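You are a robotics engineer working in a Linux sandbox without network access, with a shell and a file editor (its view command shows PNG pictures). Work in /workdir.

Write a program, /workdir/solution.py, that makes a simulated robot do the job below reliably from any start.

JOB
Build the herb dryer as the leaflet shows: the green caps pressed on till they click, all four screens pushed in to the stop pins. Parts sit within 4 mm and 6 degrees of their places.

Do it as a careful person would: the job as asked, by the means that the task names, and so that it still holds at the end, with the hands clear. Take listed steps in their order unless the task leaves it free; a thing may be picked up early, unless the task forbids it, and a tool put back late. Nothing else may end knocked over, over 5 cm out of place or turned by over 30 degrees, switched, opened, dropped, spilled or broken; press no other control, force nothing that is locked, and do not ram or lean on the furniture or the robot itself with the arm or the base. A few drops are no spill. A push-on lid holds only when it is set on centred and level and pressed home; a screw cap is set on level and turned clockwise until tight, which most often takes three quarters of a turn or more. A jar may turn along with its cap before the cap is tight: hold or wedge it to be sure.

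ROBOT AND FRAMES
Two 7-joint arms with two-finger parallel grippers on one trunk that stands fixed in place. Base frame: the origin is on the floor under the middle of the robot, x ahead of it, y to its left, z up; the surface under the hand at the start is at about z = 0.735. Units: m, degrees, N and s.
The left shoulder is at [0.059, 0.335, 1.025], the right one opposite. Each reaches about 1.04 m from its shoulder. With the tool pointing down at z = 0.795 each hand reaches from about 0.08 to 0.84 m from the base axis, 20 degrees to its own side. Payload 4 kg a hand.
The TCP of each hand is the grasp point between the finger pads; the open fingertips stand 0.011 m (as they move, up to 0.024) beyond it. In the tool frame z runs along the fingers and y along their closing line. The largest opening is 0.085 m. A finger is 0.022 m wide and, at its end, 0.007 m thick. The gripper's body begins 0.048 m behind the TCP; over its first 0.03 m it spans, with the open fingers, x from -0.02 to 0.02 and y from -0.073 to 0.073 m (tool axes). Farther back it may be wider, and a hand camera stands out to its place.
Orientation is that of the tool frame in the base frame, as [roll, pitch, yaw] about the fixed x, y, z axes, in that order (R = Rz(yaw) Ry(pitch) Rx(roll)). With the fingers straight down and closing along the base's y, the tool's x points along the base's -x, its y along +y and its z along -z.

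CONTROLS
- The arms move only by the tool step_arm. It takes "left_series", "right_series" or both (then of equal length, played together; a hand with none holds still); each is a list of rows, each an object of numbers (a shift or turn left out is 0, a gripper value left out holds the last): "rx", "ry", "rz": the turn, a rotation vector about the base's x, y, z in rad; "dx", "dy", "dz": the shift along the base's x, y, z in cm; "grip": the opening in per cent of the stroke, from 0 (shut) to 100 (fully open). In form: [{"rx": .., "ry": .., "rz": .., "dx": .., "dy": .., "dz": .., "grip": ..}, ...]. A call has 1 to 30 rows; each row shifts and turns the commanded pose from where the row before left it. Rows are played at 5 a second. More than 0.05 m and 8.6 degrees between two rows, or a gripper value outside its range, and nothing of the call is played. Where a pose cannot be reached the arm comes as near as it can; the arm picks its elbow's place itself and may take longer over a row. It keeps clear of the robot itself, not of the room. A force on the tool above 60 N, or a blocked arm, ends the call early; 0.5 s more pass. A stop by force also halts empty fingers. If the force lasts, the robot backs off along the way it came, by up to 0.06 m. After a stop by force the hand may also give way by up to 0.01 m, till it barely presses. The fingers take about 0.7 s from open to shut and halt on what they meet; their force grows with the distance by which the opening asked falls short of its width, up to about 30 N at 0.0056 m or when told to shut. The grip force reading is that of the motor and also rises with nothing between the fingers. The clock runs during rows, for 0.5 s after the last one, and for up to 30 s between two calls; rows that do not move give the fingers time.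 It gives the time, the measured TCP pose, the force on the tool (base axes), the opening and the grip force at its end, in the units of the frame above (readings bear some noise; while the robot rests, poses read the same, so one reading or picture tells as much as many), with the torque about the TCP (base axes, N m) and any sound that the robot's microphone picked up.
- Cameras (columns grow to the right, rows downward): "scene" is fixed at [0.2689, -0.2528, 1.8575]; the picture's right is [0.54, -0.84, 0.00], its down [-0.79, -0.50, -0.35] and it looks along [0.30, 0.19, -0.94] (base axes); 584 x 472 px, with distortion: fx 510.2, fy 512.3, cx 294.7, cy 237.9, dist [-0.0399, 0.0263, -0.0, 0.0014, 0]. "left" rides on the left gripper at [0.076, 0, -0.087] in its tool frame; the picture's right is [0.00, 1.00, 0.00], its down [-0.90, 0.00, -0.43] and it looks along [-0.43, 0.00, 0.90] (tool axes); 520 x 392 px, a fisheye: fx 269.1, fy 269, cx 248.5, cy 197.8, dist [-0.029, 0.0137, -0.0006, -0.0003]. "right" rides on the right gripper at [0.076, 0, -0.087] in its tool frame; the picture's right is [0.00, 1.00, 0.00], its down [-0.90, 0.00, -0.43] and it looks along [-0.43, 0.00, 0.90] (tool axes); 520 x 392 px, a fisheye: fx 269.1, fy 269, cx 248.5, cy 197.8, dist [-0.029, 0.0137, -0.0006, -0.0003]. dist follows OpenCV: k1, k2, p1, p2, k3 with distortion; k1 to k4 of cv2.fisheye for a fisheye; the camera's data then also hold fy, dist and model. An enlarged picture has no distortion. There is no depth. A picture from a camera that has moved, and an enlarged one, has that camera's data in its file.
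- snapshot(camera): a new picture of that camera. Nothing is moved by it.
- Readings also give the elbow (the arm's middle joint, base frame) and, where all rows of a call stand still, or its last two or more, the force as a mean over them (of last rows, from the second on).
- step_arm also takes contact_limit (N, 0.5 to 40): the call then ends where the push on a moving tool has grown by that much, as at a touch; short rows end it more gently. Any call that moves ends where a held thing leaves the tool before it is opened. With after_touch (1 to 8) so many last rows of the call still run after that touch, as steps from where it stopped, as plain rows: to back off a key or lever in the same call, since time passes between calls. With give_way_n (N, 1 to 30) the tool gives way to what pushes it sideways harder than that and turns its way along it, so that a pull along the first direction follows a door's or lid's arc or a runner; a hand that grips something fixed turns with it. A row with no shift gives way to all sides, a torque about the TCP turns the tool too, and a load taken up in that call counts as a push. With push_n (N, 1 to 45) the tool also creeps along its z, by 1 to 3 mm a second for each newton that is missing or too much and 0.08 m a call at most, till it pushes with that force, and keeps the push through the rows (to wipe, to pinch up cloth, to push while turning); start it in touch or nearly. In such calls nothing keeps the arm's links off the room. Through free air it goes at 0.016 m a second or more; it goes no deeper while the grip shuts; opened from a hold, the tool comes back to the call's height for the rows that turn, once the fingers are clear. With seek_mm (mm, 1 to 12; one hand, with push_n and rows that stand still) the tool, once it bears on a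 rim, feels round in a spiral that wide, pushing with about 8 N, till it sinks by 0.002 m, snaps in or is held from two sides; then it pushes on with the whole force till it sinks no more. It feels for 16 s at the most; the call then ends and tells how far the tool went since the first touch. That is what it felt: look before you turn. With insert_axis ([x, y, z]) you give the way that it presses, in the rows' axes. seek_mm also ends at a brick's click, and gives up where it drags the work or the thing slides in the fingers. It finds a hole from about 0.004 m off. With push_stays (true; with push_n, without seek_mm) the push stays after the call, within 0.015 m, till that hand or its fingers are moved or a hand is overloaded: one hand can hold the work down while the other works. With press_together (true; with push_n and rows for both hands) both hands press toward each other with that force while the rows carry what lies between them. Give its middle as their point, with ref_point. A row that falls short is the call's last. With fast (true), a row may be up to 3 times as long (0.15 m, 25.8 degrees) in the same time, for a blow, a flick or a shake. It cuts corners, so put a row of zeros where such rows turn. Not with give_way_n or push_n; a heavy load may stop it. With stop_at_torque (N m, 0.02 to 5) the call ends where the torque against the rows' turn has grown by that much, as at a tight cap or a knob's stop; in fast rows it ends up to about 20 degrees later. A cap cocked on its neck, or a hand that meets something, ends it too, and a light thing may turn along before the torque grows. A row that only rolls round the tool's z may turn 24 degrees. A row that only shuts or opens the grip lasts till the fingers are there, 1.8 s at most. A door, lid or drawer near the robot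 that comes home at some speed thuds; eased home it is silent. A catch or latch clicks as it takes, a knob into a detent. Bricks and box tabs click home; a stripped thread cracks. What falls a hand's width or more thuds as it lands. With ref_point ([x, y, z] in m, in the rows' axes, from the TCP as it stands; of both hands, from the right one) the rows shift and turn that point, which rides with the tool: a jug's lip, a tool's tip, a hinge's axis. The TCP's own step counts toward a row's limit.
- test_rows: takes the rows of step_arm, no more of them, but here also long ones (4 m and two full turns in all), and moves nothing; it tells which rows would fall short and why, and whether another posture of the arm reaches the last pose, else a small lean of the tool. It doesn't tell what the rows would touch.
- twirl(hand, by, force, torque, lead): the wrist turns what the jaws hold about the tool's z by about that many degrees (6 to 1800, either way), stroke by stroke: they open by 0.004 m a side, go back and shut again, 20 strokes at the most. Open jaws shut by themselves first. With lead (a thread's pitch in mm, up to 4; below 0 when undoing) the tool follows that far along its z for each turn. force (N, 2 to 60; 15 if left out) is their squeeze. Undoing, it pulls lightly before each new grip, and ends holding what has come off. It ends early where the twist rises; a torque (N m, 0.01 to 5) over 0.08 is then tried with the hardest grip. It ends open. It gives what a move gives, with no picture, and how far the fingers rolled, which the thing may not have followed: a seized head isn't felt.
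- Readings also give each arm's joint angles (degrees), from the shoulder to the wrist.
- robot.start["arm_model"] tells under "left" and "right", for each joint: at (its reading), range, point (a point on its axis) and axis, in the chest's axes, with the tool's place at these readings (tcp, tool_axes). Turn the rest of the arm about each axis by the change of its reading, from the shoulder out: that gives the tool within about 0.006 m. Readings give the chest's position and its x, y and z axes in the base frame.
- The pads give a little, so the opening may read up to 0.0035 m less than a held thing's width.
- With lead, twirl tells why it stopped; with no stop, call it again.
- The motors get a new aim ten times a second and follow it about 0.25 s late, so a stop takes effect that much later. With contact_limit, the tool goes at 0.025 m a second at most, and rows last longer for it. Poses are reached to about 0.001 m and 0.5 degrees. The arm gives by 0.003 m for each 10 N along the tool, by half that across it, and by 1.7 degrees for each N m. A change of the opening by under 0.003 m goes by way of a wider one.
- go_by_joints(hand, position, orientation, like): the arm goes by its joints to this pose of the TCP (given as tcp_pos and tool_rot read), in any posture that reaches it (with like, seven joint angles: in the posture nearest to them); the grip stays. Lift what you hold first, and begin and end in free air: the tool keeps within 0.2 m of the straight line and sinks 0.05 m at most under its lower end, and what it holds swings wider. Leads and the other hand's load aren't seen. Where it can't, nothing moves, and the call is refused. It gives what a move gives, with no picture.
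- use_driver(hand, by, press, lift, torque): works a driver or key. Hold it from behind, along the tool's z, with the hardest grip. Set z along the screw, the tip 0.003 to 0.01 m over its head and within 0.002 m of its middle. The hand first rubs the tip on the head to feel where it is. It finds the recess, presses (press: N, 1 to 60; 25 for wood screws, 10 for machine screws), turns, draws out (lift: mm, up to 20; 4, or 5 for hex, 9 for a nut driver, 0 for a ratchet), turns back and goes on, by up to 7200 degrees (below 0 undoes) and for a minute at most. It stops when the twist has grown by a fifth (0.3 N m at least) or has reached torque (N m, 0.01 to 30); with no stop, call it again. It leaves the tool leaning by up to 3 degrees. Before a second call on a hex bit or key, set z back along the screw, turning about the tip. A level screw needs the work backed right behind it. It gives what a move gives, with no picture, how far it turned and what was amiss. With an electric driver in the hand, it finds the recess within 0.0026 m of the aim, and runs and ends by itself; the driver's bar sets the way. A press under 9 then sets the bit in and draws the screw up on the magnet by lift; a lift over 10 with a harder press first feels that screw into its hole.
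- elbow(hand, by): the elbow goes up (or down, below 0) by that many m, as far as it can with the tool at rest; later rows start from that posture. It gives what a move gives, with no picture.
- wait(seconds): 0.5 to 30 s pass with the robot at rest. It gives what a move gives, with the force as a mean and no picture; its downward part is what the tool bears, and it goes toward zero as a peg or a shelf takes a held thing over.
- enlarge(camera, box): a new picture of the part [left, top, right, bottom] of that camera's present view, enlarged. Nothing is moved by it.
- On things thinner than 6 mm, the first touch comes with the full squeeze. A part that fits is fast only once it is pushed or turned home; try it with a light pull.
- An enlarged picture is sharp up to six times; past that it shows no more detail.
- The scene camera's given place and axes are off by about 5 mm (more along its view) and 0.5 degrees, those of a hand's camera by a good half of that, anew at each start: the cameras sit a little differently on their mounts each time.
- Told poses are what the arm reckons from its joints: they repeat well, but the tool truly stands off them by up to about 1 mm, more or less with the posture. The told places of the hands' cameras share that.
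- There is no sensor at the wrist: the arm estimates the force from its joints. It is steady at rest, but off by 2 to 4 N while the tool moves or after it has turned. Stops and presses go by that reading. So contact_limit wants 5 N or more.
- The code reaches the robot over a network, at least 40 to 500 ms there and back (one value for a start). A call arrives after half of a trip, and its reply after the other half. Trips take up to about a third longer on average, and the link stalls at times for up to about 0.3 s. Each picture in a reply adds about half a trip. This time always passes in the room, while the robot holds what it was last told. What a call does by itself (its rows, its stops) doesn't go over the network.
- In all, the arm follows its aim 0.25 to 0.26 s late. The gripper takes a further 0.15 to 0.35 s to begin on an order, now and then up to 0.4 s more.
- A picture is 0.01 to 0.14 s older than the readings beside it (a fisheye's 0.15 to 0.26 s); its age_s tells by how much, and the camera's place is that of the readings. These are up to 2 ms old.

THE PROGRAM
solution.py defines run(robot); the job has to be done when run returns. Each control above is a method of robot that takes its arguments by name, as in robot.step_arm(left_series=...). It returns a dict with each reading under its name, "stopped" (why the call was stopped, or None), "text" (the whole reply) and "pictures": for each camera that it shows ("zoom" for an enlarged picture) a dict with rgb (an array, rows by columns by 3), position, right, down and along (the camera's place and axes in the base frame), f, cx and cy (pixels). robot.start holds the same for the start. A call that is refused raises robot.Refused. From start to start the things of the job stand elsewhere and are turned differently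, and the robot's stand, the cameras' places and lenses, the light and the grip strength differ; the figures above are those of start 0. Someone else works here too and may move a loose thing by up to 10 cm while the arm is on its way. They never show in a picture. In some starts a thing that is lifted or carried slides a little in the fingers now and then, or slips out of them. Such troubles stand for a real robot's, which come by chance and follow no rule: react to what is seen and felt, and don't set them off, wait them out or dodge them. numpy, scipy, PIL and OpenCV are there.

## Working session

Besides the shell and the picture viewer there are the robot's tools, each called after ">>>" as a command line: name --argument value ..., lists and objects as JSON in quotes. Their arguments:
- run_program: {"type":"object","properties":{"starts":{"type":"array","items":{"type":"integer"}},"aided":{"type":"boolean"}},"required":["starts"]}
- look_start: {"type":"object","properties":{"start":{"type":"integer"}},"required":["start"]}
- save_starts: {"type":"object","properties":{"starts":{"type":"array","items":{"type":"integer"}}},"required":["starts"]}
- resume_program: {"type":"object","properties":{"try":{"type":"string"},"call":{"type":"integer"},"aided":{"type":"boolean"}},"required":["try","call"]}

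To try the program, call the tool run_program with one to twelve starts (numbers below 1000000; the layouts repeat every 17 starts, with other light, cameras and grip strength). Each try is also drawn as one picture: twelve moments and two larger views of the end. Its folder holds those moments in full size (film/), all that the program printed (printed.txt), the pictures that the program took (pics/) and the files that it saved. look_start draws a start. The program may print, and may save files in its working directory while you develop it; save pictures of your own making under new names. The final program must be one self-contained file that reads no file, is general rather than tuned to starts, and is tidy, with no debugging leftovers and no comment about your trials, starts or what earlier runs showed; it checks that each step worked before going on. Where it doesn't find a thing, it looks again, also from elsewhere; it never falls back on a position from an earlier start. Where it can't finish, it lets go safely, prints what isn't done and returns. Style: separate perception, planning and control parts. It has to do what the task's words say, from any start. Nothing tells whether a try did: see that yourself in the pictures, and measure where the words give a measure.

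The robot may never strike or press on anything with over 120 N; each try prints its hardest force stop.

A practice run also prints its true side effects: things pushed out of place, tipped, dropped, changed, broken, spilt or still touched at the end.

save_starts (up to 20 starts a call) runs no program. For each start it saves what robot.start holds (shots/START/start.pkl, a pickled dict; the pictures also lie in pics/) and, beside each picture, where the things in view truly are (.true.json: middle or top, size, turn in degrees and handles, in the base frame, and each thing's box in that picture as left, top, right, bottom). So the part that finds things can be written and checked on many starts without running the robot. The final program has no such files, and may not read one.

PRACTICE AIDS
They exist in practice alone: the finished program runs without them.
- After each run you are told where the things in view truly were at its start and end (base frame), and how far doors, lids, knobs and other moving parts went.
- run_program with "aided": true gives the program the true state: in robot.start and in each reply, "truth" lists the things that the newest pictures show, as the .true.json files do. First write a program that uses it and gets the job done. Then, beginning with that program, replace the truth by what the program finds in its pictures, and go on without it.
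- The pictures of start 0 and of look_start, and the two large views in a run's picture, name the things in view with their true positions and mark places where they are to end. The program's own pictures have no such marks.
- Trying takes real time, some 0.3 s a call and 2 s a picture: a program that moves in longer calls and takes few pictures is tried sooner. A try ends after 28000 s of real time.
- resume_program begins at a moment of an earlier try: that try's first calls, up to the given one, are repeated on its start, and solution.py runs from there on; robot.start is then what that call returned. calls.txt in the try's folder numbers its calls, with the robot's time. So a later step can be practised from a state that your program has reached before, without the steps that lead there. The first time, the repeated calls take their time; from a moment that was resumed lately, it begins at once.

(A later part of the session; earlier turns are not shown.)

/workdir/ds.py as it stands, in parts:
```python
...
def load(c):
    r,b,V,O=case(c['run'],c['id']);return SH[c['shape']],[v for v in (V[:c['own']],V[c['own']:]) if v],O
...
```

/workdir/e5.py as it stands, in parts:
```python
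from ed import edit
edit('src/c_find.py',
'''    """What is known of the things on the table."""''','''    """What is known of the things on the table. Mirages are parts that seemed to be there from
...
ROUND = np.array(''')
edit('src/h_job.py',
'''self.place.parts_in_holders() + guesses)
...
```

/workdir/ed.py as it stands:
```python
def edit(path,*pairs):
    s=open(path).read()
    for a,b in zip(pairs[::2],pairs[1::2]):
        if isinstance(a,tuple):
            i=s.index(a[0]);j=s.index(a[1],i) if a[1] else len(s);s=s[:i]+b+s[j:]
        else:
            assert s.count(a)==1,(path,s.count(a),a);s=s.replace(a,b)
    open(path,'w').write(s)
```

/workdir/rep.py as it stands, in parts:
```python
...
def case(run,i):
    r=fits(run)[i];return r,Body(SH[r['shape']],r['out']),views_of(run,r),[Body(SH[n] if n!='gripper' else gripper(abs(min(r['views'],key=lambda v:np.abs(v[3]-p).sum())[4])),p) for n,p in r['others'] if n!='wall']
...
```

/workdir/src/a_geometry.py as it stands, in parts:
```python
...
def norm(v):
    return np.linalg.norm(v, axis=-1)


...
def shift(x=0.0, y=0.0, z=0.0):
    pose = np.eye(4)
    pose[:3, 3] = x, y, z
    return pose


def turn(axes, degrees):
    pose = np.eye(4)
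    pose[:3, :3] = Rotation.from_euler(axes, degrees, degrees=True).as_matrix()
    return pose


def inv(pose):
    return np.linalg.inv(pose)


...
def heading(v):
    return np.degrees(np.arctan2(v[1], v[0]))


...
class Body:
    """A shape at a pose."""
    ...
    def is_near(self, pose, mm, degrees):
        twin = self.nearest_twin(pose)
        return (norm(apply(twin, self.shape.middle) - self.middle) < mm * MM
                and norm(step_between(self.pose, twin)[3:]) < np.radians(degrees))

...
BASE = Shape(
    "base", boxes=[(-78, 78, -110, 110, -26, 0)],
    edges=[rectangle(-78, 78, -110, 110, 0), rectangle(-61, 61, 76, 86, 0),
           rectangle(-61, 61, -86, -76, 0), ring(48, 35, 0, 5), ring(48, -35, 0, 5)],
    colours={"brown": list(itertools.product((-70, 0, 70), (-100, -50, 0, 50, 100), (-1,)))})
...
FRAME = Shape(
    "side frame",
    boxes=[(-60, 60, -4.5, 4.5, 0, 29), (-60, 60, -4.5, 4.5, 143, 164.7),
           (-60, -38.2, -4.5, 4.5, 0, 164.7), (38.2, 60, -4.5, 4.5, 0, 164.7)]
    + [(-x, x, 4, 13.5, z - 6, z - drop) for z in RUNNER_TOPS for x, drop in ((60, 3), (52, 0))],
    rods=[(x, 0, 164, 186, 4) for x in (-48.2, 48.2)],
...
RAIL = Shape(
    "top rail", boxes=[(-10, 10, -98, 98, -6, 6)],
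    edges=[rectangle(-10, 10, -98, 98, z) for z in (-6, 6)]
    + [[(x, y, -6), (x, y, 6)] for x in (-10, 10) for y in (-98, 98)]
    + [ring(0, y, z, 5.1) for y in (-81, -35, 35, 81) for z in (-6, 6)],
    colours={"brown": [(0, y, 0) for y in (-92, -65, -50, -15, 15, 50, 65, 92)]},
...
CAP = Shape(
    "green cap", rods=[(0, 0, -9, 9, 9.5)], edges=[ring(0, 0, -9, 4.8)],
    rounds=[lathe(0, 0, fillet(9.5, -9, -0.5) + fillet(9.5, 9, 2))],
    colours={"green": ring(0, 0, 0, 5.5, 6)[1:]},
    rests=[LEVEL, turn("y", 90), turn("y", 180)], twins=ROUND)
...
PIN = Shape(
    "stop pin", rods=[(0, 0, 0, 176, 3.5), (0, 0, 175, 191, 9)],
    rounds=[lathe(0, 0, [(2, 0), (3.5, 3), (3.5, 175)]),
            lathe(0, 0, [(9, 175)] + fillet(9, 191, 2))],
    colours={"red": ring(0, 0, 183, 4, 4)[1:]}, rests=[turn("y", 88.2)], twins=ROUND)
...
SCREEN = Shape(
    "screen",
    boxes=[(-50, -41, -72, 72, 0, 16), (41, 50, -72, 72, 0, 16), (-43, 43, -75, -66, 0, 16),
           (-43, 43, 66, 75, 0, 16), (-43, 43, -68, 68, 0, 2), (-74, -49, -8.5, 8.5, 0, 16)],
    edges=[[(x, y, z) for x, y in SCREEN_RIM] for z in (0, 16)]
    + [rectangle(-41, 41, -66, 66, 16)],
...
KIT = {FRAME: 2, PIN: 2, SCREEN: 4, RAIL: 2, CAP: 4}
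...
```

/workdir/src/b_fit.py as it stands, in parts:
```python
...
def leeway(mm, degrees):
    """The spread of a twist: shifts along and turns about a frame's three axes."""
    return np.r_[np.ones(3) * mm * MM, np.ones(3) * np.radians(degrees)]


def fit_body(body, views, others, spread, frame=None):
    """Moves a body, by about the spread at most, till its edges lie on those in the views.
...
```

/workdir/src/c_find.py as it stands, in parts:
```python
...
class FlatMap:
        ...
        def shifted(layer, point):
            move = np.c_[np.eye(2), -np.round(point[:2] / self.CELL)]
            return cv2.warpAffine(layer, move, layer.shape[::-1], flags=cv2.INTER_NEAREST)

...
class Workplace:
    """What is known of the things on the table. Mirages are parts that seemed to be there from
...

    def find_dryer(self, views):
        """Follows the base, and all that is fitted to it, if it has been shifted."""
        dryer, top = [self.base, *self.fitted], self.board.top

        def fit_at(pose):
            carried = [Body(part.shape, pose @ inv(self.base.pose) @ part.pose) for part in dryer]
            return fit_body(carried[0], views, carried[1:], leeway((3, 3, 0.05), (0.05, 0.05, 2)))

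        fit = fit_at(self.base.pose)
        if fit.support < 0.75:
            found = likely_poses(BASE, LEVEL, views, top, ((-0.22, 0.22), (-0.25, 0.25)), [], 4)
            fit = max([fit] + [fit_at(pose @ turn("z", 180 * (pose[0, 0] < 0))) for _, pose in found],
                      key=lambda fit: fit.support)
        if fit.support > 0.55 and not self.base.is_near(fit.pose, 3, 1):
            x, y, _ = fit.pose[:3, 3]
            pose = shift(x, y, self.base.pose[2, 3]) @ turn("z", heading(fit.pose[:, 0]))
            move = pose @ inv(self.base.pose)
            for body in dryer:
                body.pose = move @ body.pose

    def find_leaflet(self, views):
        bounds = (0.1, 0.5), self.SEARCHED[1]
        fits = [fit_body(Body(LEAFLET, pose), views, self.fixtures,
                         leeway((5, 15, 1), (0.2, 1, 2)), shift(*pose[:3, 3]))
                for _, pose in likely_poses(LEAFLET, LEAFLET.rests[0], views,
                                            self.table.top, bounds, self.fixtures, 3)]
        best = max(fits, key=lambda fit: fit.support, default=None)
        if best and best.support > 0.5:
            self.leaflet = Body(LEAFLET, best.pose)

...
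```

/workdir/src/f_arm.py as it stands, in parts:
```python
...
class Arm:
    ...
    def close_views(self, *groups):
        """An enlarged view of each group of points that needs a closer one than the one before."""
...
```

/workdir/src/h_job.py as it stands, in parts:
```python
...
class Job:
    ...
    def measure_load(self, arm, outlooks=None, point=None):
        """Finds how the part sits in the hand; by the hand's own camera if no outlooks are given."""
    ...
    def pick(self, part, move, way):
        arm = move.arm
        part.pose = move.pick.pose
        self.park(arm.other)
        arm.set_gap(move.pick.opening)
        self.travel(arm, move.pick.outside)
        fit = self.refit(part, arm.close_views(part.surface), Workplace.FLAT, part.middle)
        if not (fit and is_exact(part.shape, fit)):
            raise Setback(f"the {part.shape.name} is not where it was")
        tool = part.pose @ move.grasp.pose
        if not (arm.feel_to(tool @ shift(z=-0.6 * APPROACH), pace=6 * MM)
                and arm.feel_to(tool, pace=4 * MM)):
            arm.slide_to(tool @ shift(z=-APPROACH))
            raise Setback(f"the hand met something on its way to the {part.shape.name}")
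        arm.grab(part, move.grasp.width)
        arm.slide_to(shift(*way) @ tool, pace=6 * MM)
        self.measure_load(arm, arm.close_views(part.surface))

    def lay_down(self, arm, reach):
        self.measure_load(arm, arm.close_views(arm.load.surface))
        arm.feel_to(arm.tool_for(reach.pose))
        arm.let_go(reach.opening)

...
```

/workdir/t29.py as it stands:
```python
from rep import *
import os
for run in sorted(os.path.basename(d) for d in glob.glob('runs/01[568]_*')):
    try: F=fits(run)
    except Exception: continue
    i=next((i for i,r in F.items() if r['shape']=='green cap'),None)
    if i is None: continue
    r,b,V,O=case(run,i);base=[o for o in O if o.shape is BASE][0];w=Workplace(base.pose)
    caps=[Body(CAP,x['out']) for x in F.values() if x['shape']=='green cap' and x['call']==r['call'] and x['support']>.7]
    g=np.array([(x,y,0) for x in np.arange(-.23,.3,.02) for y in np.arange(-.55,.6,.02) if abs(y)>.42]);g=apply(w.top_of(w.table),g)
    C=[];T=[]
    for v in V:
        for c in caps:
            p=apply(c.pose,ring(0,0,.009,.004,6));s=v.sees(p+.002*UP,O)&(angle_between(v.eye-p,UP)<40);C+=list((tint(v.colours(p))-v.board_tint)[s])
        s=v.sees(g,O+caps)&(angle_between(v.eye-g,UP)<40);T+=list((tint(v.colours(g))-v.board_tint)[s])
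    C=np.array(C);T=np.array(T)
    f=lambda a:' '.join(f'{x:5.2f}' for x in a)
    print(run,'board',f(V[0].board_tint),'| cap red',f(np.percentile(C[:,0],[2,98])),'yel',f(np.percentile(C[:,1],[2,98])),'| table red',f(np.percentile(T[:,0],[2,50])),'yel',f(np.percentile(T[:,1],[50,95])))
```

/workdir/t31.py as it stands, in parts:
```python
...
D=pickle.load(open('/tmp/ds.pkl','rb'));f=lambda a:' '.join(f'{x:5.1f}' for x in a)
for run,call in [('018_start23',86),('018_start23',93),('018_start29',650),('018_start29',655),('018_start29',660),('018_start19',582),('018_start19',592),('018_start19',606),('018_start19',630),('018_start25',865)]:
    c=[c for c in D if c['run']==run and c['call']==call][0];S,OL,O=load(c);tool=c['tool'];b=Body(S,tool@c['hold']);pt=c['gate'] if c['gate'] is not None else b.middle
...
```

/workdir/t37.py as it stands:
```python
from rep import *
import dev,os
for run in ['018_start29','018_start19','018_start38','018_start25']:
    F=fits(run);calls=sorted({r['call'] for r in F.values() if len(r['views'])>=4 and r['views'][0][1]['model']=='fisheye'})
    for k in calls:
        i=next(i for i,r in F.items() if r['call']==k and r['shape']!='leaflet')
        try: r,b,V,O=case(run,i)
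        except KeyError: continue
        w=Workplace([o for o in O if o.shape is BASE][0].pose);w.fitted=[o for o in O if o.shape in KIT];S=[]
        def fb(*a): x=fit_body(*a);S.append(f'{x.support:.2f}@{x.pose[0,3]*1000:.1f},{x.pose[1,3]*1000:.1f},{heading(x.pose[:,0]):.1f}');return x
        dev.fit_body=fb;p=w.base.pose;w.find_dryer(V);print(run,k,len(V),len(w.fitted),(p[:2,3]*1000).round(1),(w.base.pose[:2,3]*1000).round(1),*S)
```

```bash
cd /workdir && python3 - <<'E'
from ed import edit
edit('src/h_job.py','        self.measure_load(arm, arm.close_views(part.surface))','        self.measure_load(arm)',
'        self.measure_load(arm, arm.close_views(arm.load.surface))','        self.measure_load(arm)')
edit('src/c_find.py',('    def find_dryer(self, views):','    def find_leaflet'),
'''    def find_dryer(self, views):
        """Follows the base, and all that is fitted to it, if it has been shifted."""
        dryer = [self.base, *self.fitted]

        def fit_at(pose, mm):
            carried = [Body(part.shape, pose @ inv(self.base.pose) @ part.pose) for part in dryer]
            return fit_body(carried[0], views, carried[1:], leeway((mm, mm, 0.05), (0.05, 0.05, 2)))

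        fit = fit_at(self.base.pose, 3)
        if fit.support < 0.65:
            grid = itertools.product(np.linspace(-0.1, 0.1, 9), repeat=2)
            fit = max((fit_at(shift(x, y) @ self.base.pose, 8) for x, y in grid),
                      key=lambda fit: fit.support)
        if fit.support > 0.62 and not self.base.is_near(fit.pose, 3, 1):
            x, y, _ = fit.pose[:3, 3]
            pose = shift(x, y, self.base.pose[2, 3]) @ turn("z", heading(fit.pose[:, 0]))
            move = pose @ inv(self.base.pose)
            for body in dryer:
                body.pose = move @ body.pose

''')
E
sed -i 's/w\.top_of(\([a-z.]*\))/\1.top/g' t22.py t24.py t29.py; cat build.sh dev.py; ./build.sh 5; time python3 t37.py; cat t24.py
```

```text
#!/bin/bash
cd /workdir
if [ "$1" = final ]; then cat src/*.py > solution.py; else
(cat src/*.py; echo; echo "DEV_MAX=${1:-99}"; echo "DEV_WRAPS=[n for n in 'pick lay_down insert confirm free_hands check_assembly press_home'.split() if hasattr(Job,n)]"; cat devlog.py $2) > solution.py; fi
python3 -m py_compile solution.py && wc -l solution.py
import glob,time
from ana import *
for f in sorted(glob.glob('/workdir/src/*.py')): exec(compile(open(f).read(),f,'exec'))
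def told(p):
    T=np.eye(4);T[:3,:3]=Rotation.from_matrix(np.array([p['right'],p['down'],p['along']]).T).as_matrix();T[:3,3]=p['position'];return T
FAR=Body(CAP,shift(9,9,9))
def draw(view,bodies,others=(),s=2,gamma=0.7,text=''):
    im=(255*(view.rgb[...,::-1]/255)**gamma).astype(np.uint8);im=cv2.resize(im,None,fx=s,fy=s,interpolation=cv2.INTER_CUBIC)
    for b in bodies:
        pr=EdgeProbes(b,[view],[o for o in others if o is not b],0.001)
        if not len(pr.points): continue
        o,st=pr.nearest_edges();ok=(st>0.3)&(np.abs(o)<2.5*np.hypot(0.4*pr.pixel,0.00012))
        for u,k in zip((view.project(pr.points)+0.5)*s-0.5,ok): cv2.circle(im,tuple(int(round(a*16)) for a in u),16,(0,255,0) if k else (0,0,255),-1,cv2.LINE_AA,4)
    cv2.putText(im,text,(5,25),0,0.7,(0,255,255),2)
    return im
def pp(T): return f"{np.round(T[:3,3]*1000,2)} {np.round(Rotation.from_matrix(T[:3,:3]).as_euler('xyz',degrees=True),2)}"
import json
def truth_bodies(things):
    out=[]
    for t in things:
        c=np.array(t['centre']);P=shift(*c)@turn('z',t['yaw']+90);n=t['name']
        if n=='dryer base': b=Body(BASE,P@shift(0,0,0.013))
        elif n=='gauze screen': b=Body(SCREEN,P@shift(0.012,0,-0.008))
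        elif n=='top rail': b=Body(RAIL,P@turn('y',-t['tilt']))
        elif n=='green cap': b=Body(CAP,P@turn('y',t['tilt']))
        elif n=='stop pin': b=Body(PIN,P@shift(0,0,-0.0955))
        elif n=='side frame': b=Body(FRAME,P@turn('z',180)@shift(0,-0.0067,-0.093)@turn('x',-1.28))
        else: continue
        b.tilt=t['tilt'];out.append(b)
    return out
def truth(s):
    T={}
    for c in ['scene','left','right']:
        for t in json.load(open(f'/workdir/shots/{s%17}/pics/000_{c}.true.json'))['things']: T[(t['name'],tuple(t['centre']))]=t
    return truth_bodies([T[k] for k in sorted(T)])
def start(s): return pickle.load(open(f'/workdir/shots/{s}/start.pkl','rb'))
def start_views(s):
    st=start(s)
    return [View(st['pictures'][h],told(st['pictures'][h]),Body(gripper(0.085),shift(*st[h+'_tcp_pos'])@turn('xyz',st[h+'_tool_rot'])),wood_tint(st['pictures'][h]['rgb'])) for h in HANDS]
2556 solution.py
018_start29 54 4 0 [571.5  16.1] [571.5  16.1] 0.80@570.9,15.3,-0.0
018_start29 730 4 10 [571.5  16.1] [571.5  16.1] 0.40@586.2,15.7,-0.1 0.19@478.9,-84.2,0.3 0.22@475.4,-42.2,-2.5 0.32@443.6,-26.6,0.1 0.32@443.6,-16.0,-0.0 0.28@443.5,9.5,-0.0 0.20@466.3,44.7,-2.0 0.20@466.5,61.0,-0.9 0.24@466.8,79.1,-1.4 0.16@470.2,103.7,-3.1 0.15@478.4,-83.5,-0.2 0.21@478.1,-42.8,-0.7 0.28@497.5,-18.7,-2.8 0.29@496.6,-18.3,-2.6 0.33@497.6,17.0,-1.7 0.27@498.4,53.3,-0.9 0.28@498.6,52.0,-1.3 0.27@498.4,78.7,-0.6 0.16@483.3,102.7,-0.8 0.28@503.3,-83.8,-3.7 0.25@507.0,-41.7,-0.7 0.28@540.6,-21.6,-0.7 0.25@542.0,-21.8,0.1 0.35@541.8,15.1,0.1 0.24@542.2,50.7,-0.5 0.26@542.0,49.2,0.2 0.28@499.0,78.2,-1.2 0.16@540.4,102.6,1.4 0.20@568.8,-86.1,-1.8 0.24@557.3,-40.8,4.0 0.25@539.5,-17.7,-1.8 0.29@541.8,-8.7,-0.4 0.31@541.9,15.4,-0.1 0.21@542.2,50.7,-0.4 0.24@542.1,49.1,0.3 0.18@558.0,77.2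,-4.0 0.17@568.6,103.7,1.1 0.25@589.2,-91.2,-4.7 0.23@592.6,-52.2,-3.6 0.36@586.0,-21.1,-0.8 0.34@586.3,-9.0,-0.7 0.41@586.7,15.7,-0.1 0.39@596.6,40.8,0.1 0.40@597.1,49.4,0.3 0.24@589.6,73.5,4.1 0.22@589.6,96.7,3.8 0.34@596.1,-87.3,-0.4 0.40@596.0,-20.6,-0.5 0.43@596.1,-21.0,-0.5 0.42@596.2,-8.7,-0.5 0.48@596.7,15.7,0.1 0.38@595.9,40.4,-0.1 0.41@596.3,40.2,0.3 0.29@596.2,75.9,0.5 0.28@596.6,99.5,-0.1 0.27@624.2,-64.3,1.9 0.29@611.3,-26.6,4.7 0.36@607.6,-20.6,0.7 0.37@607.3,-9.1,0.6 0.45@607.4,15.5,0.6 0.30@606.3,40.4,0.6 0.39@607.6,49.6,-0.1 0.23@605.8,76.1,0.9 0.22@608.4,100.6,-1.3 0.30@627.2,-87.0,-0.5 0.30@627.9,-50.8,-1.2 0.32@632.3,-21.4,-5.1 0.39@627.6,-8.6,-0.5 0.50@628.3,15.8,0.7 0.32@628.1,40.9,1.0 0.27@633.5,54.2,5.9 0.25@628.0,69.4,0.4 0.26@653.1,99.4,0.3 0.24@692.5,-96.9,-0.3 0.20@693.5,-60.1,-2.5 0.25@696.1,-20.2,-1.7 0.26@694.9,-8.1,-2.9 0.34@695.6,14.7,-2.8 0.34@698.2,41.9,0.4 0.26@697.4,63.6,-0.7 0.23@696.3,78.9,0.9 0.26@655.5,99.3,1.7
018_start29 778 4 10 [571.5  16.1] [571.5  16.1] 0.37@584.6,15.9,0.3 0.19@475.1,-56.6,2.6 0.22@474.3,-43.0,1.5 0.32@443.8,-25.8,0.2 0.34@443.6,-15.9,-0.0 0.32@443.5,8.2,-0.0 0.39@443.5,46.9,-0.1 0.26@466.4,61.7,0.5 0.25@467.5,79.0,-1.1 0.14@470.4,118.0,-3.3 0.20@477.0,-87.4,1.1 0.19@476.2,-43.0,0.2 0.28@505.2,-21.6,0.0 0.26@497.4,-18.4,-3.4 0.23@504.9,40.1,1.0 0.26@497.9,53.4,-1.0 0.20@505.8,49.7,0.0 0.20@503.7,79.5,1.4 0.16@487.2,115.7,2.1 0.26@505.7,-59.7,-2.2 0.26@505.9,-42.1,0.3 0.28@505.4,-22.4,0.6 0.26@542.1,-22.0,0.1 0.34@541.9,15.0,0.4 0.20@542.5,51.7,0.2 0.21@510.9,55.4,-5.9 0.22@509.1,79.1,0.1 0.15@540.8,115.7,1.0 0.22@568.9,-86.4,-2.0 0.26@555.9,-41.1,2.2 0.27@541.8,-21.9,0.1 0.25@542.1,-22.2,0.0 0.32@542.0,15.2,0.3 0.19@541.8,52.7,-1.8 0.24@542.0,48.5,1.1 0.18@558.4,77.4,-3.8 0.17@568.3,105.9,1.1 0.22@591.4,-91.9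,-3.6 0.27@584.3,-52.8,-7.6 0.32@585.4,-21.2,-0.7 0.33@585.2,-8.3,-0.6 0.40@586.4,15.8,0.5 0.38@596.4,41.1,0.2 0.40@596.9,49.7,0.4 0.29@596.1,76.1,0.3 0.21@599.2,103.1,-2.7 0.35@595.7,-96.1,-0.7 0.37@596.0,-57.0,-0.6 0.45@596.0,-20.9,-0.4 0.39@595.9,-7.6,-0.3 0.47@596.6,16.1,0.2 0.35@596.4,41.7,0.1 0.40@596.7,50.0,0.1 0.29@596.0,75.8,0.6 0.27@595.4,96.9,1.0 0.36@626.9,-96.2,-0.2 0.32@627.2,-57.9,-0.3 0.37@606.8,-21.1,0.4 0.37@607.5,3.1,1.1 0.58@627.5,16.2,0.2 0.34@606.0,41.2,0.3 0.41@606.8,49.9,-0.1 0.28@606.9,67.3,-0.6 0.23@609.6,103.7,-2.9 0.31@626.8,-96.4,-0.2 0.34@627.0,-56.9,-0.4 0.36@627.1,-21.7,-0.5 0.38@627.3,-8.2,-0.4 0.52@627.9,16.1,0.8 0.32@627.3,41.0,0.7 0.40@627.9,49.9,0.6 0.23@627.6,70.6,0.1 0.28@626.7,97.5,0.8 0.26@691.0,-96.8,-1.0 0.23@665.4,-57.5,4.1 0.32@661.9,-19.6,1.4 0.31@692.0,-7.5,-0.3 0.35@692.6,16.3,-0.6 0.31@698.1,42.3,0.6 0.29@693.2,62.2,-0.2 0.29@659.8,99.2,0.9 0.27@659.1,99.3,1.5
018_start29 826 4 10 [571.5  16.1] [571.5  16.1] 0.29@573.1,15.4,0.4 0.22@474.6,-83.3,3.2 0.33@444.3,-43.0,0.1 0.34@443.7,-32.3,0.2 0.30@443.6,-24.4,0.1 0.21@444.8,6.6,-0.0 0.29@443.6,61.9,-0.1 0.22@466.6,61.8,-1.0 0.25@467.1,79.0,-1.3 0.14@470.4,117.9,-3.3 0.17@476.5,-82.7,1.0 0.19@475.9,-42.7,0.4 0.31@506.3,-19.2,-2.7 0.26@497.3,-22.2,0.2 0.32@497.4,16.5,-1.2 0.26@498.2,52.9,-1.0 0.28@498.1,61.1,-0.0 0.16@483.1,78.7,-1.0 0.18@483.6,122.2,-0.6 0.25@503.2,-83.8,-3.7 0.23@508.1,-41.0,1.4 0.27@506.6,-22.3,0.4 0.24@541.4,-22.0,-0.3 0.33@540.9,15.6,-0.6 0.24@542.7,50.6,-0.8 0.25@541.5,49.7,-0.9 0.24@506.8,79.3,0.5 0.17@538.1,103.5,3.2 0.21@568.9,-86.3,-2.1 0.23@555.2,-40.9,2.2 0.28@539.8,-21.4,-1.3 0.30@542.0,-8.9,-0.2 0.29@542.0,15.2,0.2 0.23@542.1,50.8,-1.9 0.24@541.6,50.5,-1.6 0.17@557.7,74.1,-3.6 0.17@568.9,105.2,1.3 0.23@591.5,-91.9,-3.6 0.26@584.2,-52.0,-7.6 0.33@585.7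,-21.4,-0.6 0.36@586.0,-9.0,-0.3 0.54@596.8,15.5,0.4 0.40@596.6,40.9,0.0 0.44@597.0,49.4,-0.1 0.21@580.3,71.8,3.9 0.24@597.5,102.9,-1.2 0.35@595.7,-96.3,-0.7 0.38@596.0,-57.3,-0.5 0.44@596.1,-21.3,-0.3 0.45@596.3,-8.8,-0.3 0.50@596.7,15.6,0.2 0.38@596.6,41.4,-0.1 0.44@596.9,49.7,-0.3 0.28@596.2,74.9,0.5 0.29@596.3,98.1,0.1 0.35@626.8,-97.0,0.1 0.31@627.1,-57.4,-1.6 0.37@606.6,-21.1,0.6 0.41@606.6,-8.5,0.9 0.48@606.5,15.6,0.6 0.31@606.1,41.3,0.2 0.40@606.9,49.4,-0.4 0.30@605.8,64.6,0.5 0.22@609.2,102.6,-2.7 0.33@626.7,-97.1,0.1 0.31@626.1,-57.4,-2.3 0.36@628.2,-21.1,-1.4 0.39@629.1,-8.1,-0.0 0.50@629.7,15.9,0.6 0.30@628.7,40.7,0.6 0.36@628.8,40.7,0.9 0.28@629.0,75.1,2.7 0.27@628.2,98.1,0.9 0.26@690.5,-96.7,-0.6 0.20@693.3,-68.8,-3.2 0.24@695.9,-20.2,-1.7 0.27@694.9,-7.3,-3.2 0.37@691.8,16.2,-0.5 0.33@697.6,40.8,-0.4 0.28@684.4,61.8,5.1 0.26@696.9,99.9,1.0 0.21@654.9,101.1,-2.2
018_start29 925 4 10 [571.5  16.1] [571.5  16.1] 0.23@572.7,17.3,-1.2 0.32@444.2,-73.7,0.2 0.40@444.0,-50.1,0.2 0.44@444.1,-32.0,0.2 0.39@444.1,-9.7,0.2 0.29@444.0,33.7,0.1 0.33@444.0,54.5,0.1 0.41@444.0,61.9,-0.0 0.36@444.1,80.3,-0.1 0.18@484.6,109.4,-0.2 0.18@501.0,-58.0,2.8 0.24@495.2,-43.1,-2.1 0.32@496.5,-30.7,-0.2 0.22@496.2,-32.6,-0.7 0.25@498.0,36.0,-1.5 0.23@499.0,58.8,-2.3 0.27@499.2,58.6,-2.4 0.22@499.0,69.8,-1.5 0.22@485.3,108.4,0.4 0.22@547.3,-56.6,1.0 0.22@547.0,-53.3,0.6 0.28@546.9,-30.0,0.6 0.19@546.8,-30.0,0.4 0.22@508.0,36.5,-0.9 0.19@542.7,56.1,-3.4 0.24@542.0,65.4,2.9 0.20@540.9,68.2,0.3 0.16@540.8,99.9,-0.0 0.20@559.9,-63.8,3.3 0.23@559.8,-57.2,2.9 0.25@558.6,-27.6,3.8 0.19@547.4,-29.4,0.9 0.22@546.7,36.0,0.3 0.17@546.4,56.0,-3.3 0.26@558.2,51.7,0.5 0.21@559.9,69.4,-2.0 0.17@561.7,101.6,-4.1 0.18@572.2,-55.4,-0.3 0.24@581.7,-50.9,-6.4 0.25@589.0,-21.4,-0.4 0.30@588.8,1.9,-0.4 0.34@589.1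,16.6,-0.2 0.28@590.3,51.6,-0.2 0.28@589.8,50.9,-0.0 0.20@581.4,65.1,4.3 0.20@583.8,100.1,7.5 0.27@598.3,-56.4,-0.6 0.32@598.4,-56.5,-0.5 0.31@599.4,-22.0,0.3 0.36@599.5,1.6,0.3 0.41@599.4,16.7,0.2 0.37@599.3,36.0,0.7 0.34@598.8,51.9,-0.0 0.27@598.8,68.2,0.1 0.16@592.6,100.1,4.8 0.23@608.2,-55.9,0.0 0.29@597.6,-53.2,-0.8 0.29@608.1,-20.1,0.6 0.33@609.0,2.0,0.5 0.36@608.5,16.6,0.2 0.29@608.3,51.1,-0.5 0.33@608.2,51.4,-0.4 0.29@607.8,59.3,0.0 0.19@609.2,99.1,-1.0 0.21@662.4,-91.0,-1.3 0.22@660.5,-57.7,4.9 0.32@652.3,-8.1,-0.9 0.32@651.4,-2.4,-3.6 0.39@642.9,16.9,1.4 0.34@651.9,37.2,0.8 0.36@651.6,51.5,0.9 0.33@650.9,59.7,1.5 0.29@664.9,98.4,-2.1 0.16@694.6,-86.3,-4.2 0.29@703.6,-56.6,0.6 0.30@663.5,-8.4,-0.6 0.31@698.7,-8.0,-3.3 0.42@663.6,16.7,-0.2 0.35@652.2,37.0,0.5 0.34@651.5,51.6,1.3 0.27@653.4,99.1,-0.9 0.27@664.6,98.2,-1.4
018_start29 1022 4 10 [571.5  16.1] [571.5  16.1] 0.28@583.5,15.9,0.6 0.36@443.9,-58.0,0.4 0.38@444.0,-58.9,0.2 0.37@443.8,-33.1,0.2 0.39@443.8,-9.5,0.1 0.33@443.7,20.1,0.1 0.40@443.7,46.5,0.0 0.40@443.7,62.0,-0.1 0.21@485.3,79.2,-0.7 0.19@485.3,106.8,-0.1 0.21@501.5,-62.9,2.7 0.25@500.7,-37.2,3.1 0.31@496.7,-32.2,-1.2 0.20@497.4,-32.5,-0.5 0.23@498.3,45.1,-0.6 0.25@499.5,59.1,-2.1 0.20@484.5,62.7,0.5 0.18@484.7,79.0,0.1 0.20@485.1,106.3,0.2 0.21@546.6,-60.7,0.6 0.22@546.8,-58.8,0.6 0.30@546.6,-33.0,0.1 0.21@546.3,-32.6,-0.2 0.22@545.2,32.2,1.2 0.22@541.5,63.8,2.7 0.26@542.7,63.4,2.2 0.18@541.1,70.7,0.7 0.19@541.0,106.6,0.0 0.21@559.7,-66.2,3.4 0.23@560.1,-57.9,2.6 0.22@558.7,-34.3,2.9 0.20@545.9,-3.6,2.7 0.18@546.4,38.9,0.3 0.20@546.7,57.1,-1.9 0.24@558.8,53.2,0.3 0.20@561.5,98.5,-3.2 0.19@561.4,98.2,-4.1 0.18@569.4,-61.5,-2.2 0.25@585.8,-56.0,-8.2 0.26@588.4,-25.1,-0.6 0.30@588.9,-0.4,-0.4 0.34@588.9,16.3,-0.1 0.25@589.8,43.3,-1.3 0.28@588.1,48.6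,0.6 0.21@583.7,61.6,5.7 0.21@583.1,95.8,6.3 0.29@598.3,-59.5,-0.3 0.35@598.4,-58.6,-0.2 0.33@599.0,-25.8,0.2 0.36@599.0,-1.1,0.4 0.40@599.0,16.1,0.7 0.30@598.9,42.7,-0.1 0.33@598.7,48.8,0.5 0.27@598.8,63.6,-0.3 0.20@597.4,96.5,0.9 0.25@608.2,-57.7,0.3 0.29@598.1,-57.8,-0.2 0.29@607.9,-18.5,0.3 0.31@607.7,-0.6,0.1 0.36@607.8,16.4,0.5 0.25@607.5,41.7,-0.5 0.30@607.9,50.7,-0.4 0.23@608.4,97.7,-0.5 0.19@608.3,97.3,-0.4 0.23@665.8,-59.2,-2.6 0.21@660.7,-58.4,5.1 0.35@641.5,-8.2,-0.1 0.34@643.4,3.8,4.7 0.39@642.5,16.8,1.2 0.28@641.4,38.3,-0.3 0.31@639.8,53.2,1.0 0.26@642.8,98.2,-0.5 0.25@666.9,95.1,2.6 0.19@694.8,-87.0,-4.3 0.23@660.3,-58.1,4.8 0.34@702.5,-8.5,0.1 0.36@702.5,-8.2,0.3 0.41@669.2,18.1,2.5 0.33@701.8,39.8,0.2 0.29@651.2,53.7,1.3 0.23@666.6,96.1,2.8 0.24@667.0,95.0,2.7
018_start19 55 4 0 [671.6  16.1] [671.6  16.1] 0.91@670.2,14.6,-0.0
018_start19 872 4 9 [671.6  16.1] [671.6  16.1] 0.69@671.2,14.9,-0.1
018_start19 897 4 9 [671.6  16.1] [671.6  16.1] 0.72@671.3,14.9,-0.1
018_start19 922 4 9 [671.6  16.1] [671.6  16.1] 0.71@671.3,14.9,-0.2
018_start19 947 4 9 [671.6  16.1] [671.6  16.1] 0.73@671.3,15.1,-0.1
018_start19 984 4 9 [671.6  16.1] [671.6  16.1] 0.72@671.2,15.0,-0.1
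018_start38 54 4 0 [620.8 -84.6] [620.8 -84.6] 0.94@620.4,-85.2,-0.0
018_start38 74 9 0 [620.8 -84.6] [620.8 -84.6] 0.90@620.4,-85.0,-0.0
018_start38 364 4 4 [620.8 -84.6] [620.8 -84.6] 0.75@619.9,-85.7,-0.0
018_start38 383 9 4 [620.8 -84.6] [620.8 -84.6] 0.69@620.5,-85.1,0.0
018_start38 578 4 7 [620.8 -84.6] [620.8 -84.6] 0.74@619.8,-84.1,0.2
018_start38 598 9 7 [620.8 -84.6] [620.8 -84.6] 0.67@620.4,-85.4,-0.1
018_start38 613 4 7 [620.8 -84.6] [620.8 -84.6] 0.73@619.7,-85.4,-0.1
018_start38 633 9 7 [620.8 -84.6] [620.8 -84.6] 0.69@620.4,-85.6,-0.1
018_start38 648 4 7 [620.8 -84.6] [620.8 -84.6] 0.74@620.0,-85.3,0.0
018_start38 668 9 7 [620.8 -84.6] [620.8 -84.6] 0.70@620.5,-85.6,-0.0
018_start38 683 4 7 [620.8 -84.6] [620.8 -84.6] 0.75@620.1,-85.3,-0.1
018_start38 703 9 7 [620.8 -84.6] [620.8 -84.6] 0.70@620.4,-85.6,-0.1
018_start25 49 4 0 [ 520.9 -134.5] [ 520.9 -134.5] 0.85@521.1,-134.8,-0.1
018_start25 593 4 8 [ 520.9 -134.5] [ 520.9 -134.5] 0.74@520.8,-135.0,-0.3
018_start25 615 4 8 [ 520.9 -134.5] [ 520.9 -134.5] 0.72@520.7,-135.1,-0.2
018_start25 647 4 8 [ 520.9 -134.5] [ 520.9 -134.5] 0.69@521.0,-135.1,-0.2
"""grasp planning under pose noise and for lying parts"""
from state import *
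mode=sys.argv[1];rng=np.random.default_rng(int(sys.argv[2]))
def plan(job,st,part):
    P=job.planner;up=part.shape in IN_HOLDERS and part.pose[2,2]>0.9;t=time.time();o=[]
    for k in range(4):
        goal=job.seat_station(part,st);src=Station(P,part,part.pose,UP*(0.07 if up else 0.045))
        try: m=P.next_transfer(part,src,goal)
        except Setback: o.append('NONE');break
        o.append(describe(part,m)+f's{m.grasp.sight:.1f}')
        if m.station is goal: break
        part.pose=m.place.pose
    return ' '.join(o)+f'({time.time()-t:.0f}s)'
shape,k={'pin':(PIN,8),'frame':(FRAME,0),'rail':(RAIL,2),'screen':(SCREEN,10),'cap':(CAP,4)}[mode]
for trial in range(int(sys.argv[3])):
    n=rng.integers(17);kk=k+rng.integers(KIT[shape]);job=state(n,kk);st=job.steps[kk];part=job.choose_part(st);w=job.place
    for a in job.arms: a.swing_to(job.planner.parking[a])
    while 1:
        x,y=rng.uniform(-.2,.12),rng.uniform(-.48,.48);ri=rng.integers(len(shape.rests));yaw=rng.uniform(0,360)
        part.pose=w.board.top@shift(x,y)@turn('z',yaw)@shape.lying(shape.rests[ri])
        if w.board.distance(part.surface-0.004*UP,0.02).min()>0: part.pose=shift(z=-0.009)@part.pose
        if clearance([b for b in w.bodies(part) if b.shape not in(BOARD,TABLE)],part.surface,0.02).min()>0.003: break
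    gap=clearance([b for b in w.bodies(part) if b.shape not in(BOARD,TABLE)],part.surface,0.09).min()
    print(n,st.name,f'({x:.2f},{y:.2f}) yaw{yaw:.0f} rest{ri} gap{gap*1000:.0f}',plan(job,st,part),flush=True)
real	8m32.895s
user	10m30.383s
sys	0m14.650s
```

```bash
cd /workdir && python3 - <<'E'
from ed import edit
edit('src/c_find.py',('    def find_dryer(self, views):','    def find_leaflet'),
'''    def find_dryer(self, views):
        """Follows the base, and all that is fitted to it, if it has been shifted."""
        dryer = [self.base, *self.fitted]

        def fit_at(pose, mm, index=0):
            carried = [Body(part.shape, pose @ inv(self.base.pose) @ part.pose) for part in dryer]
            return fit_body(carried.pop(index), views, carried,
                            leeway((mm, mm, 0.05), (0.05, 0.05, mm / 3)), pose)

        def rated(fit):
            """The fit with the support of the base, the frames and the rails together."""
            fits = [fit_at(fit.pose, 1, index) for index in range(min(len(dryer), 5))]
            return fit._replace(support=np.mean([one.support for one in fits]))

        fit = rated(fit_at(self.base.pose, 3))
        if fit.support < 0.6:
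            grid = itertools.product(np.linspace(-0.1, 0.1, 9), repeat=2)
            fits = sorted((fit_at(shift(x, y) @ self.base.pose, 8) for x, y in grid),
                          key=lambda fit: fit.support)
            fit = max(map(rated, fits[-6:]), key=lambda fit: fit.support)
        if fit.support > 0.6 and not self.base.is_near(fit.pose, 3, 1):
            x, y, _ = fit.pose[:3, 3]
            pose = shift(x, y, self.base.pose[2, 3]) @ turn("z", heading(fit.pose[:, 0]))
            move = pose @ inv(self.base.pose)
            for body in dryer:
                body.pose = move @ body.pose

''')
E
cat > t37.py <<'E'
from rep import *
import dev,os
for run in [['018_start29'],['018_start19','018_start38','018_start25','018_start23','018_start32']][int(sys.argv[1])]:
    F=fits(run);calls=sorted({r['call'] for r in F.values() if len(r['views'])>=4 and r['views'][0][1]['model']=='fisheye'})
    for k in calls[:5]:
        i=next(i for i,r in F.items() if r['call']==k and r['shape']!='leaflet')
        try: r,b,V,O=case(run,i)
        except KeyError: continue
        w=Workplace([o for o in O if o.shape is BASE][0].pose);w.fitted=sorted([o for o in O if o.shape in KIT and norm((o.middle-w.base.middle)[:2])<.11],key=lambda o:[FRAME,RAIL,CAP,PIN,SCREEN].index(o.shape));S=[]
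        def fb(*a):
            x=fit_body(*a)
            if a[3][0]<.0011: S.append((f'\n   @{x.pose[0,3]*1000:.1f},{x.pose[1,3]*1000:.1f},{heading(x.pose[:,0]):.1f} ' if a[0].shape is BASE else '')+f'{x.support:.2f}')
            return x
        dev.fit_body=fb;p=w.base.pose;w.find_dryer(V);print(run,k,len(V),len(w.fitted),(p[:2,3]*1000).round(1),(w.base.pose[:2,3]*1000).round(1),*S,flush=True)
E
cat par.sh; time ./par.sh t37.py 0 1
```

```text
#!/bin/bash
export OMP_NUM_THREADS=1 OPENBLAS_NUM_THREADS=1 PYTHONWARNINGS=ignore
s=$1; shift; printf "%s\n" "$@" | xargs -P2 -n1 python3 $s
018_start29 54 4 0 [571.5  16.1] [571.5  16.1] 
   @570.9,15.3,-0.0 0.80
018_start19 55 4 0 [671.6  16.1] [671.6  16.1] 
   @670.2,14.6,-0.0 0.91
018_start19 872 4 9 [671.6  16.1] [671.6  16.1] 
   @671.2,14.9,-0.1 0.70 0.59 0.58 0.81 0.56
018_start19 897 4 9 [671.6  16.1] [671.6  16.1] 
   @671.3,14.7,-0.1 0.68 0.55 0.57 0.80 0.51
018_start19 922 4 9 [671.6  16.1] [671.6  16.1] 
   @671.3,14.8,-0.2 0.67 0.57 0.57 0.80 0.55
018_start19 947 4 9 [671.6  16.1] [671.6  16.1] 
   @671.3,15.0,-0.1 0.69 0.58 0.56 0.80 0.54
018_start38 54 4 0 [620.8 -84.6] [620.8 -84.6] 
   @620.4,-85.2,-0.0 0.94
018_start38 74 9 0 [620.8 -84.6] [620.8 -84.6] 
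   @620.4,-85.0,-0.0 0.89
018_start38 364 4 4 [620.8 -84.6] [620.8 -84.6] 
   @619.9,-85.8,-0.1 0.73 0.59 0.75 0.87 0.75
018_start38 383 9 4 [620.8 -84.6] [620.8 -84.6] 
   @620.5,-85.1,0.0 0.69 0.60 0.68 0.84 0.75
018_start38 578 4 7 [620.8 -84.6] [620.8 -84.6] 
   @619.8,-84.1,0.2 0.75 0.67 0.72 0.87 0.78
018_start25 49 4 0 [ 520.9 -134.5] [ 520.9 -134.5] 
   @521.1,-134.8,-0.1 0.85
018_start25 593 4 8 [ 520.9 -134.5] [ 520.9 -134.5] 
   @520.8,-135.0,-0.3 0.74 0.53 0.60 0.84 0.76
018_start25 615 4 8 [ 520.9 -134.5] [ 520.9 -134.5] 
   @520.7,-135.1,-0.2 0.72 0.54 0.61 0.84 0.73
018_start25 647 4 8 [ 520.9 -134.5] [ 520.9 -134.5] 
   @521.0,-135.1,-0.2 0.69 0.53 0.59 0.84 0.75
018_start23 55 4 0 [520.6  15.7] [520.6  15.7] 
   @520.7,14.8,-0.2 0.82
018_start32 50 4 0 [570.8 -34.7] [570.8 -34.7] 
   @570.1,-36.3,-0.2 0.87
018_start32 269 4 3 [570.8 -34.7] [570.8 -34.7] 
   @570.0,-36.3,0.0 0.70 0.60 0.69 0.86
018_start29 730 4 10 [571.5  16.1] [571.5  16.1] 
   @572.2,15.2,0.6 0.29 0.24 0.22 0.20 0.29 
   @595.9,40.6,0.1 0.41 0.23 0.19 0.29 0.26 
   @596.4,-22.4,-0.6 0.39 0.28 0.20 0.32 0.24 
   @607.5,15.4,0.7 0.45 0.28 0.25 0.29 0.41 
   @596.7,15.6,0.1 0.48 0.26 0.21 0.23 0.24 
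   @596.7,15.6,0.1 0.48 0.27 0.21 0.23 0.24 
   @627.8,15.8,0.6 0.54 0.46 0.41 0.80 0.73
018_start29 778 4 10 [571.5  16.1] [571.5  16.1] 
   @570.9,15.5,0.7 0.29 0.23 0.22 0.36 0.24 
   @607.1,50.8,-0.6 0.39 0.24 0.26 0.30 0.32 
   @596.4,-22.2,-0.5 0.40 0.26 0.19 0.30 0.28 
   @596.6,16.2,0.2 0.47 0.25 0.23 0.23 0.27 
   @627.6,15.9,0.1 0.57 0.44 0.39 0.79 0.77 
   @627.7,16.2,0.6 0.58 0.45 0.38 0.80 0.76 
   @627.5,16.2,0.3 0.58 0.45 0.38 0.80 0.76
018_start29 826 4 10 [571.5  16.1] [571.5  16.1] 
   @573.1,15.4,0.4 0.29 0.23 0.21 0.17 0.24 
   @596.6,49.0,-0.5 0.42 0.21 0.24 0.25 0.22 
   @596.4,-9.1,-0.2 0.47 0.23 0.22 0.26 0.25 
   @606.6,15.5,0.6 0.45 0.28 0.24 0.25 0.37 
   @628.0,16.0,0.3 0.56 0.47 0.35 0.82 0.77 
   @596.8,15.6,0.2 0.51 0.27 0.24 0.20 0.22 
   @596.8,15.6,0.2 0.51 0.27 0.24 0.21 0.22
018_start29 925 4 10 [571.5  16.1] [571.5  16.1] 
   @573.1,17.2,-0.9 0.22 0.18 0.22 0.29 0.21 
   @642.9,17.2,1.6 0.40 0.29 0.23 0.31 0.23 
   @442.7,-52.0,0.2 0.21 0.18 0.05 0.30 0.27 
   @599.4,16.7,0.2 0.41 0.23 0.24 0.56 0.29 
   @442.4,61.2,0.2 0.24 0.06 0.17 0.25 0.13 
   @663.7,17.1,-0.1 0.43 0.36 0.40 0.37 0.24 
   @442.7,-31.8,0.1 0.24 0.20 0.04 0.24 0.06
real	7m27.403s
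user	7m48.163s
sys	0m13.894s
```

```bash
cd /workdir && python3 - <<'E'
from ed import edit
edit('src/c_find.py','        if fit.support < 0.6:\n            grid','        if fit.support < 0.5:\n            grid','fit.support > 0.6 and not self.base.is_near','fit.support > 0.5 and not self.base.is_near')
E
cat rep.py state.py; grep -n "pin" runs/018_start19/log.txt | tail -40 | cut -c1-220
```

```text
"""python3 rep.py RUN fitids... -> /tmp/o.png overlays"""
from dev import *
import sys,dev
SH={v.name:v for v in list(vars(dev).values()) if isinstance(v,Shape)}
@functools.lru_cache(None)
def fits(run):
    out={};f=open(f'/workdir/runs/{run}/fits.pkl','rb')
    try:
        while 1: r=pickle.load(f);out[r['id']]=r
    except (EOFError,pickle.UnpicklingError): return out
@functools.lru_cache(None)
def picmap(run):
    calls=[int(l.split()[0]) for l in open(f'/workdir/runs/{run}/calls.txt') if 'snapshot' in l or 'enlarge' in l]
    files=sorted((f for f in glob.glob(f'/workdir/runs/{run}/pics/*.png') if '/000_' not in f),key=lambda f:int(f.split('/')[-1].split('_')[0]))
    return dict(zip(calls,files))
def picfile(run,tag): return f'/workdir/runs/{run}/pics/{tag}.png' if tag.startswith('000_') else picmap(run)[int(tag.split('_')[0])]
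def views_of(run,r):
    V=[]
    for tag,meta,pose,hp,gap,bt in r['views']:
        rgb=cv2.imread(picfile(run,tag))[...,::-1]
        v=View(dict(meta,rgb=rgb),pose,Body(gripper(abs(gap)),hp),bt);v.tag=tag;V.append(v)
    return V
def case(run,i):
    r=fits(run)[i];return r,Body(SH[r['shape']],r['out']),views_of(run,r),[Body(SH[n] if n!='gripper' else gripper(abs(min(r['views'],key=lambda v:np.abs(v[3]-p).sum())[4])),p) for n,p in r['others'] if n!='wall']
def tiles(run,i,size=500,body=None,plain=False,pad=1.15):
    r,b,V,O=case(run,i);b=body or b;out=[]
    for v in V:
        if v.sees(b.surface,O).mean()<0.1: continue
        px=np.clip(v.project(b.surface),0,v.size);c=(px.min(0)+px.max(0))/2;h=np.ptp(px,axis=0).max()/2*pad+8
        s=size/(2*h);im=draw(v,[] if plain else [b],O,s=s)
        im=cv2.warpAffine(im,np.c_[np.eye(2),size/2-c*s],(size,size))
        cv2.putText(im,f"#{i} {v.tag} s{r['support']:.2f}",(4,16),0,0.5,(0,255,255),1);out.append(im)
    return out
if __name__=='__main__':
    T=[t for i in sys.argv[2:] for t in tiles(sys.argv[1],int(i))]
    mont(T,'/tmp/o.png',min(len(T),3 if len(T)!=4 else 2))
from fake import *
def state(n,upto):
    Bs=truth(n);robot=Fake(n);job=Job(robot);job.set_base(Bs[0].pose);w=job.place
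    try: w.leaflet=Body(LEAFLET,pickle.load(open(f'/tmp/leaf{n}.pkl','rb')))
    except Exception: pass
    w.loose=Bs[1:];job.steps=assembly_steps(w.base)
    for st in job.steps[:upto]:
        p=job.choose_part(st);p.pose=st.seat();w.loose.remove(p);w.fitted.append(p);st.part=p
    return job
1853:[897 1402s] SURVEY -> missing [] leaflet (886.2 75.2 742.4)(0.1 31.5 -3.7) pin(533 16 749) screen(723 229 752) screen(535 230 751) screen(715 -208 751) screen(534 -199 751)
1854:[897 1402s] FIT_PART ===== left stop pin
1860:[905 1420s]     fit #719 stop pin s0.73c73 (533.8 -78.9 740.9)(21.9 86.1 111.4) d(1.9 0.8 -2.4)(2.0 1.5 0.3)
1861:[905 1420s]     fit #720 stop pin s0.81 (531.6 -78.5 746.8)(-0.0 88.2 89.6) d(-2.5 0.5 -0.0)(0.0 -0.0 0.1)
1862:[905 1420s]     fit #721 stop pin s0.71 (535.1 -79.3 746.8)(-0.0 88.2 89.8) d(0.7 -0.3 -0.0)(0.0 -0.0 0.3)
1865:[905 1420s] SETBACK in next_transfer no grasp brings the stop pin to its place
1877:[922 1453s]     fit #722 stop pin s0.81c81 (532.0 -79.9 746.7)(0.6 88.5 89.8) d(-0.6 -1.0 -0.5)(-0.3 0.0 -0.5)
1882:[922 1453s] SURVEY -> missing [] leaflet (886.2 75.2 742.4)(0.1 31.5 -3.7) pin(533 16 749) screen(723 229 752) screen(535 230 752) screen(715 -208 750) screen(534 -199 751)
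1883:[922 1453s] FIT_PART ===== left stop pin
1889:[930 1470s]     fit #727 stop pin s0.69c69 (533.4 -77.5 742.3)(-46.8 86.8 42.9) d(0.7 2.4 -3.3)(0.6 -2.4 0.3)
1890:[930 1470s]     fit #728 stop pin s0.74 (531.3 -78.6 746.8)(-0.0 88.2 89.5) d(-1.8 -1.1 -0.0)(0.0 -0.0 -0.1)
1891:[930 1470s]     fit #729 stop pin s0.65 (534.4 -79.4 746.9)(-0.0 88.2 89.8) d(0.8 -1.9 -0.0)(-0.0 -0.0 0.2)
1894:[930 1470s] SETBACK in next_transfer no grasp brings the stop pin to its place
1906:[947 1505s]     fit #730 stop pin s0.88c88 (531.4 -79.5 746.7)(-0.5 88.5 88.6) d(-0.5 -0.5 -0.7)(-0.3 -0.0 -0.5)
1911:[947 1505s] SURVEY -> missing [] leaflet (886.2 75.2 742.4)(0.1 31.5 -3.7) pin(533 16 749) screen(723 229 752) screen(535 230 751) screen(716 -208 750) screen(534 -199 751)
1912:[947 1505s] FIT_PART ===== left stop pin
1918:[955 1522s]     fit #735 stop pin s0.68c67 (535.8 -76.0 736.6)(-2.7 84.2 87.6) d(2.3 3.1 -3.0)(4.3 -0.3 1.2)
1919:[955 1522s]     fit #736 stop pin s0.80 (531.7 -77.9 746.8)(-0.0 88.2 89.5) d(-2.8 -1.5 -0.0)(0.0 -0.0 -0.8)
1920:[955 1522s]     fit #737 stop pin s0.43 (533.8 -78.9 746.8)(0.0 88.2 89.7) d(-0.8 -2.5 -0.0)(-0.0 0.0 -0.7)
1927:[959 1528s]   fit #738 stop pin s0.57 (532.6 -74.1 741.0)(-2.8 84.3 86.7) d(-1.6 1.9 -0.0)(-0.0 -0.0 -0.9)
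1930:[962 1533s]   truth stop pin (0.535, 0.011, 0.75) -12.0 88
1933:[965 1536s]   truth stop pin (0.535, 0.011, 0.75) -11.0 88
1936:[966 1538s] SETBACK in pick the fingers did not close on the stop pin
1949:[984 1564s]     fit #739 stop pin s0.77c77 (534.7 -75.2 741.1)(-2.9 82.3 87.1) d(1.1 -1.5 3.3)(1.9 -0.1 0.6)
1954:[984 1564s]     fit #744 stop pin s0.11c18 (566.4 -326.6 744.1)(4.6 -0.3 -0.1) d(0.0 -10.6 0.5)(4.6 -0.3 -0.0)
1955:[984 1564s]     fit #745 stop pin s0.08c13 (574.5 356.3 743.2)(-0.6 -0.0 -0.1) d(7.2 1.0 -0.1)(-0.6 -0.0 -0.0)
1956:[984 1564s]     fit #746 stop pin s0.19c26 (729.1 56.4 752.1)(-3.6 -4.8 0.5) d(1.9 11.3 -1.4)(-3.5 -4.4 0.3)
1957:[984 1564s]     fit #747 stop pin s0.25c36 (709.2 50.5 928.1)(-2.7 -0.0 0.1) d(-8.9 3.4 -0.0)(-2.6 0.3 0.0)
1958:[984 1564s]     fit #748 stop pin s0.16c19 (725.8 53.0 770.3)(3.8 -2.1 0.0) d(3.3 -4.6 0.6)(4.0 -1.7 0.1)
1959:[984 1564s]     fit #749 stop pin s0.62c63 (424.2 -29.4 739.4)(55.1 89.6 145.3) d(-3.8 1.5 -1.1)(-1.6 0.2 -5.7)
1960:[984 1564s]     fit #750 stop pin s0.62c62 (424.3 -13.1 739.7)(35.8 89.4 125.9) d(-3.7 1.8 -0.3)(-1.3 0.3 -5.7)
1961:[984 1564s]     fit #751 stop pin s0.63c63 (424.1 7.8 739.8)(28.1 89.2 118.1) d(-3.5 0.7 0.2)(-1.1 0.3 -6.0)
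1962:[984 1564s]     fit #752 stop pin s0.43c43 (431.9 353.8 738.6)(-173.7 89.3 95.5) d(0.4 -2.3 -3.4)(2.5 -0.1 5.3)
1963:[984 1564s]     fit #753 stop pin s0.77c77 (535.5 -85.1 746.5)(-1.0 88.4 89.5) d(1.5 2.4 -0.6)(-0.2 -0.0 0.6)
1964:[984 1564s] SURVEY -> missing [] leaflet (886.2 75.2 742.4)(0.1 31.5 -3.7) screen(723 229 752) screen(535 230 751) screen(715 -208 751) screen(534 -199 751) pin(535 10 749)
1965:[984 1564s] FIT_PART ===== left stop pin
1971:[992 1589s]     fit #754 stop pin s0.73c73 (536.6 -82.1 741.7)(29.1 87.7 120.0) d(0.4 3.0 -4.1)(0.4 1.2 0.5)
1972:[992 1589s]     fit #755 stop pin s0.84 (534.2 -84.5 746.8)(-0.0 88.2 90.8) d(-2.2 -2.4 0.0)(-0.0 -0.0 -0.1)
1973:[992 1589s]     fit #756 stop pin s0.65 (537.8 -84.6 746.8)(0.0 88.2 91.0) d(1.0 -2.5 -0.0)(-0.0 -0.0 0.1)
1976:[992 1589s] SETBACK in next_transfer no grasp brings the stop pin to its place
```

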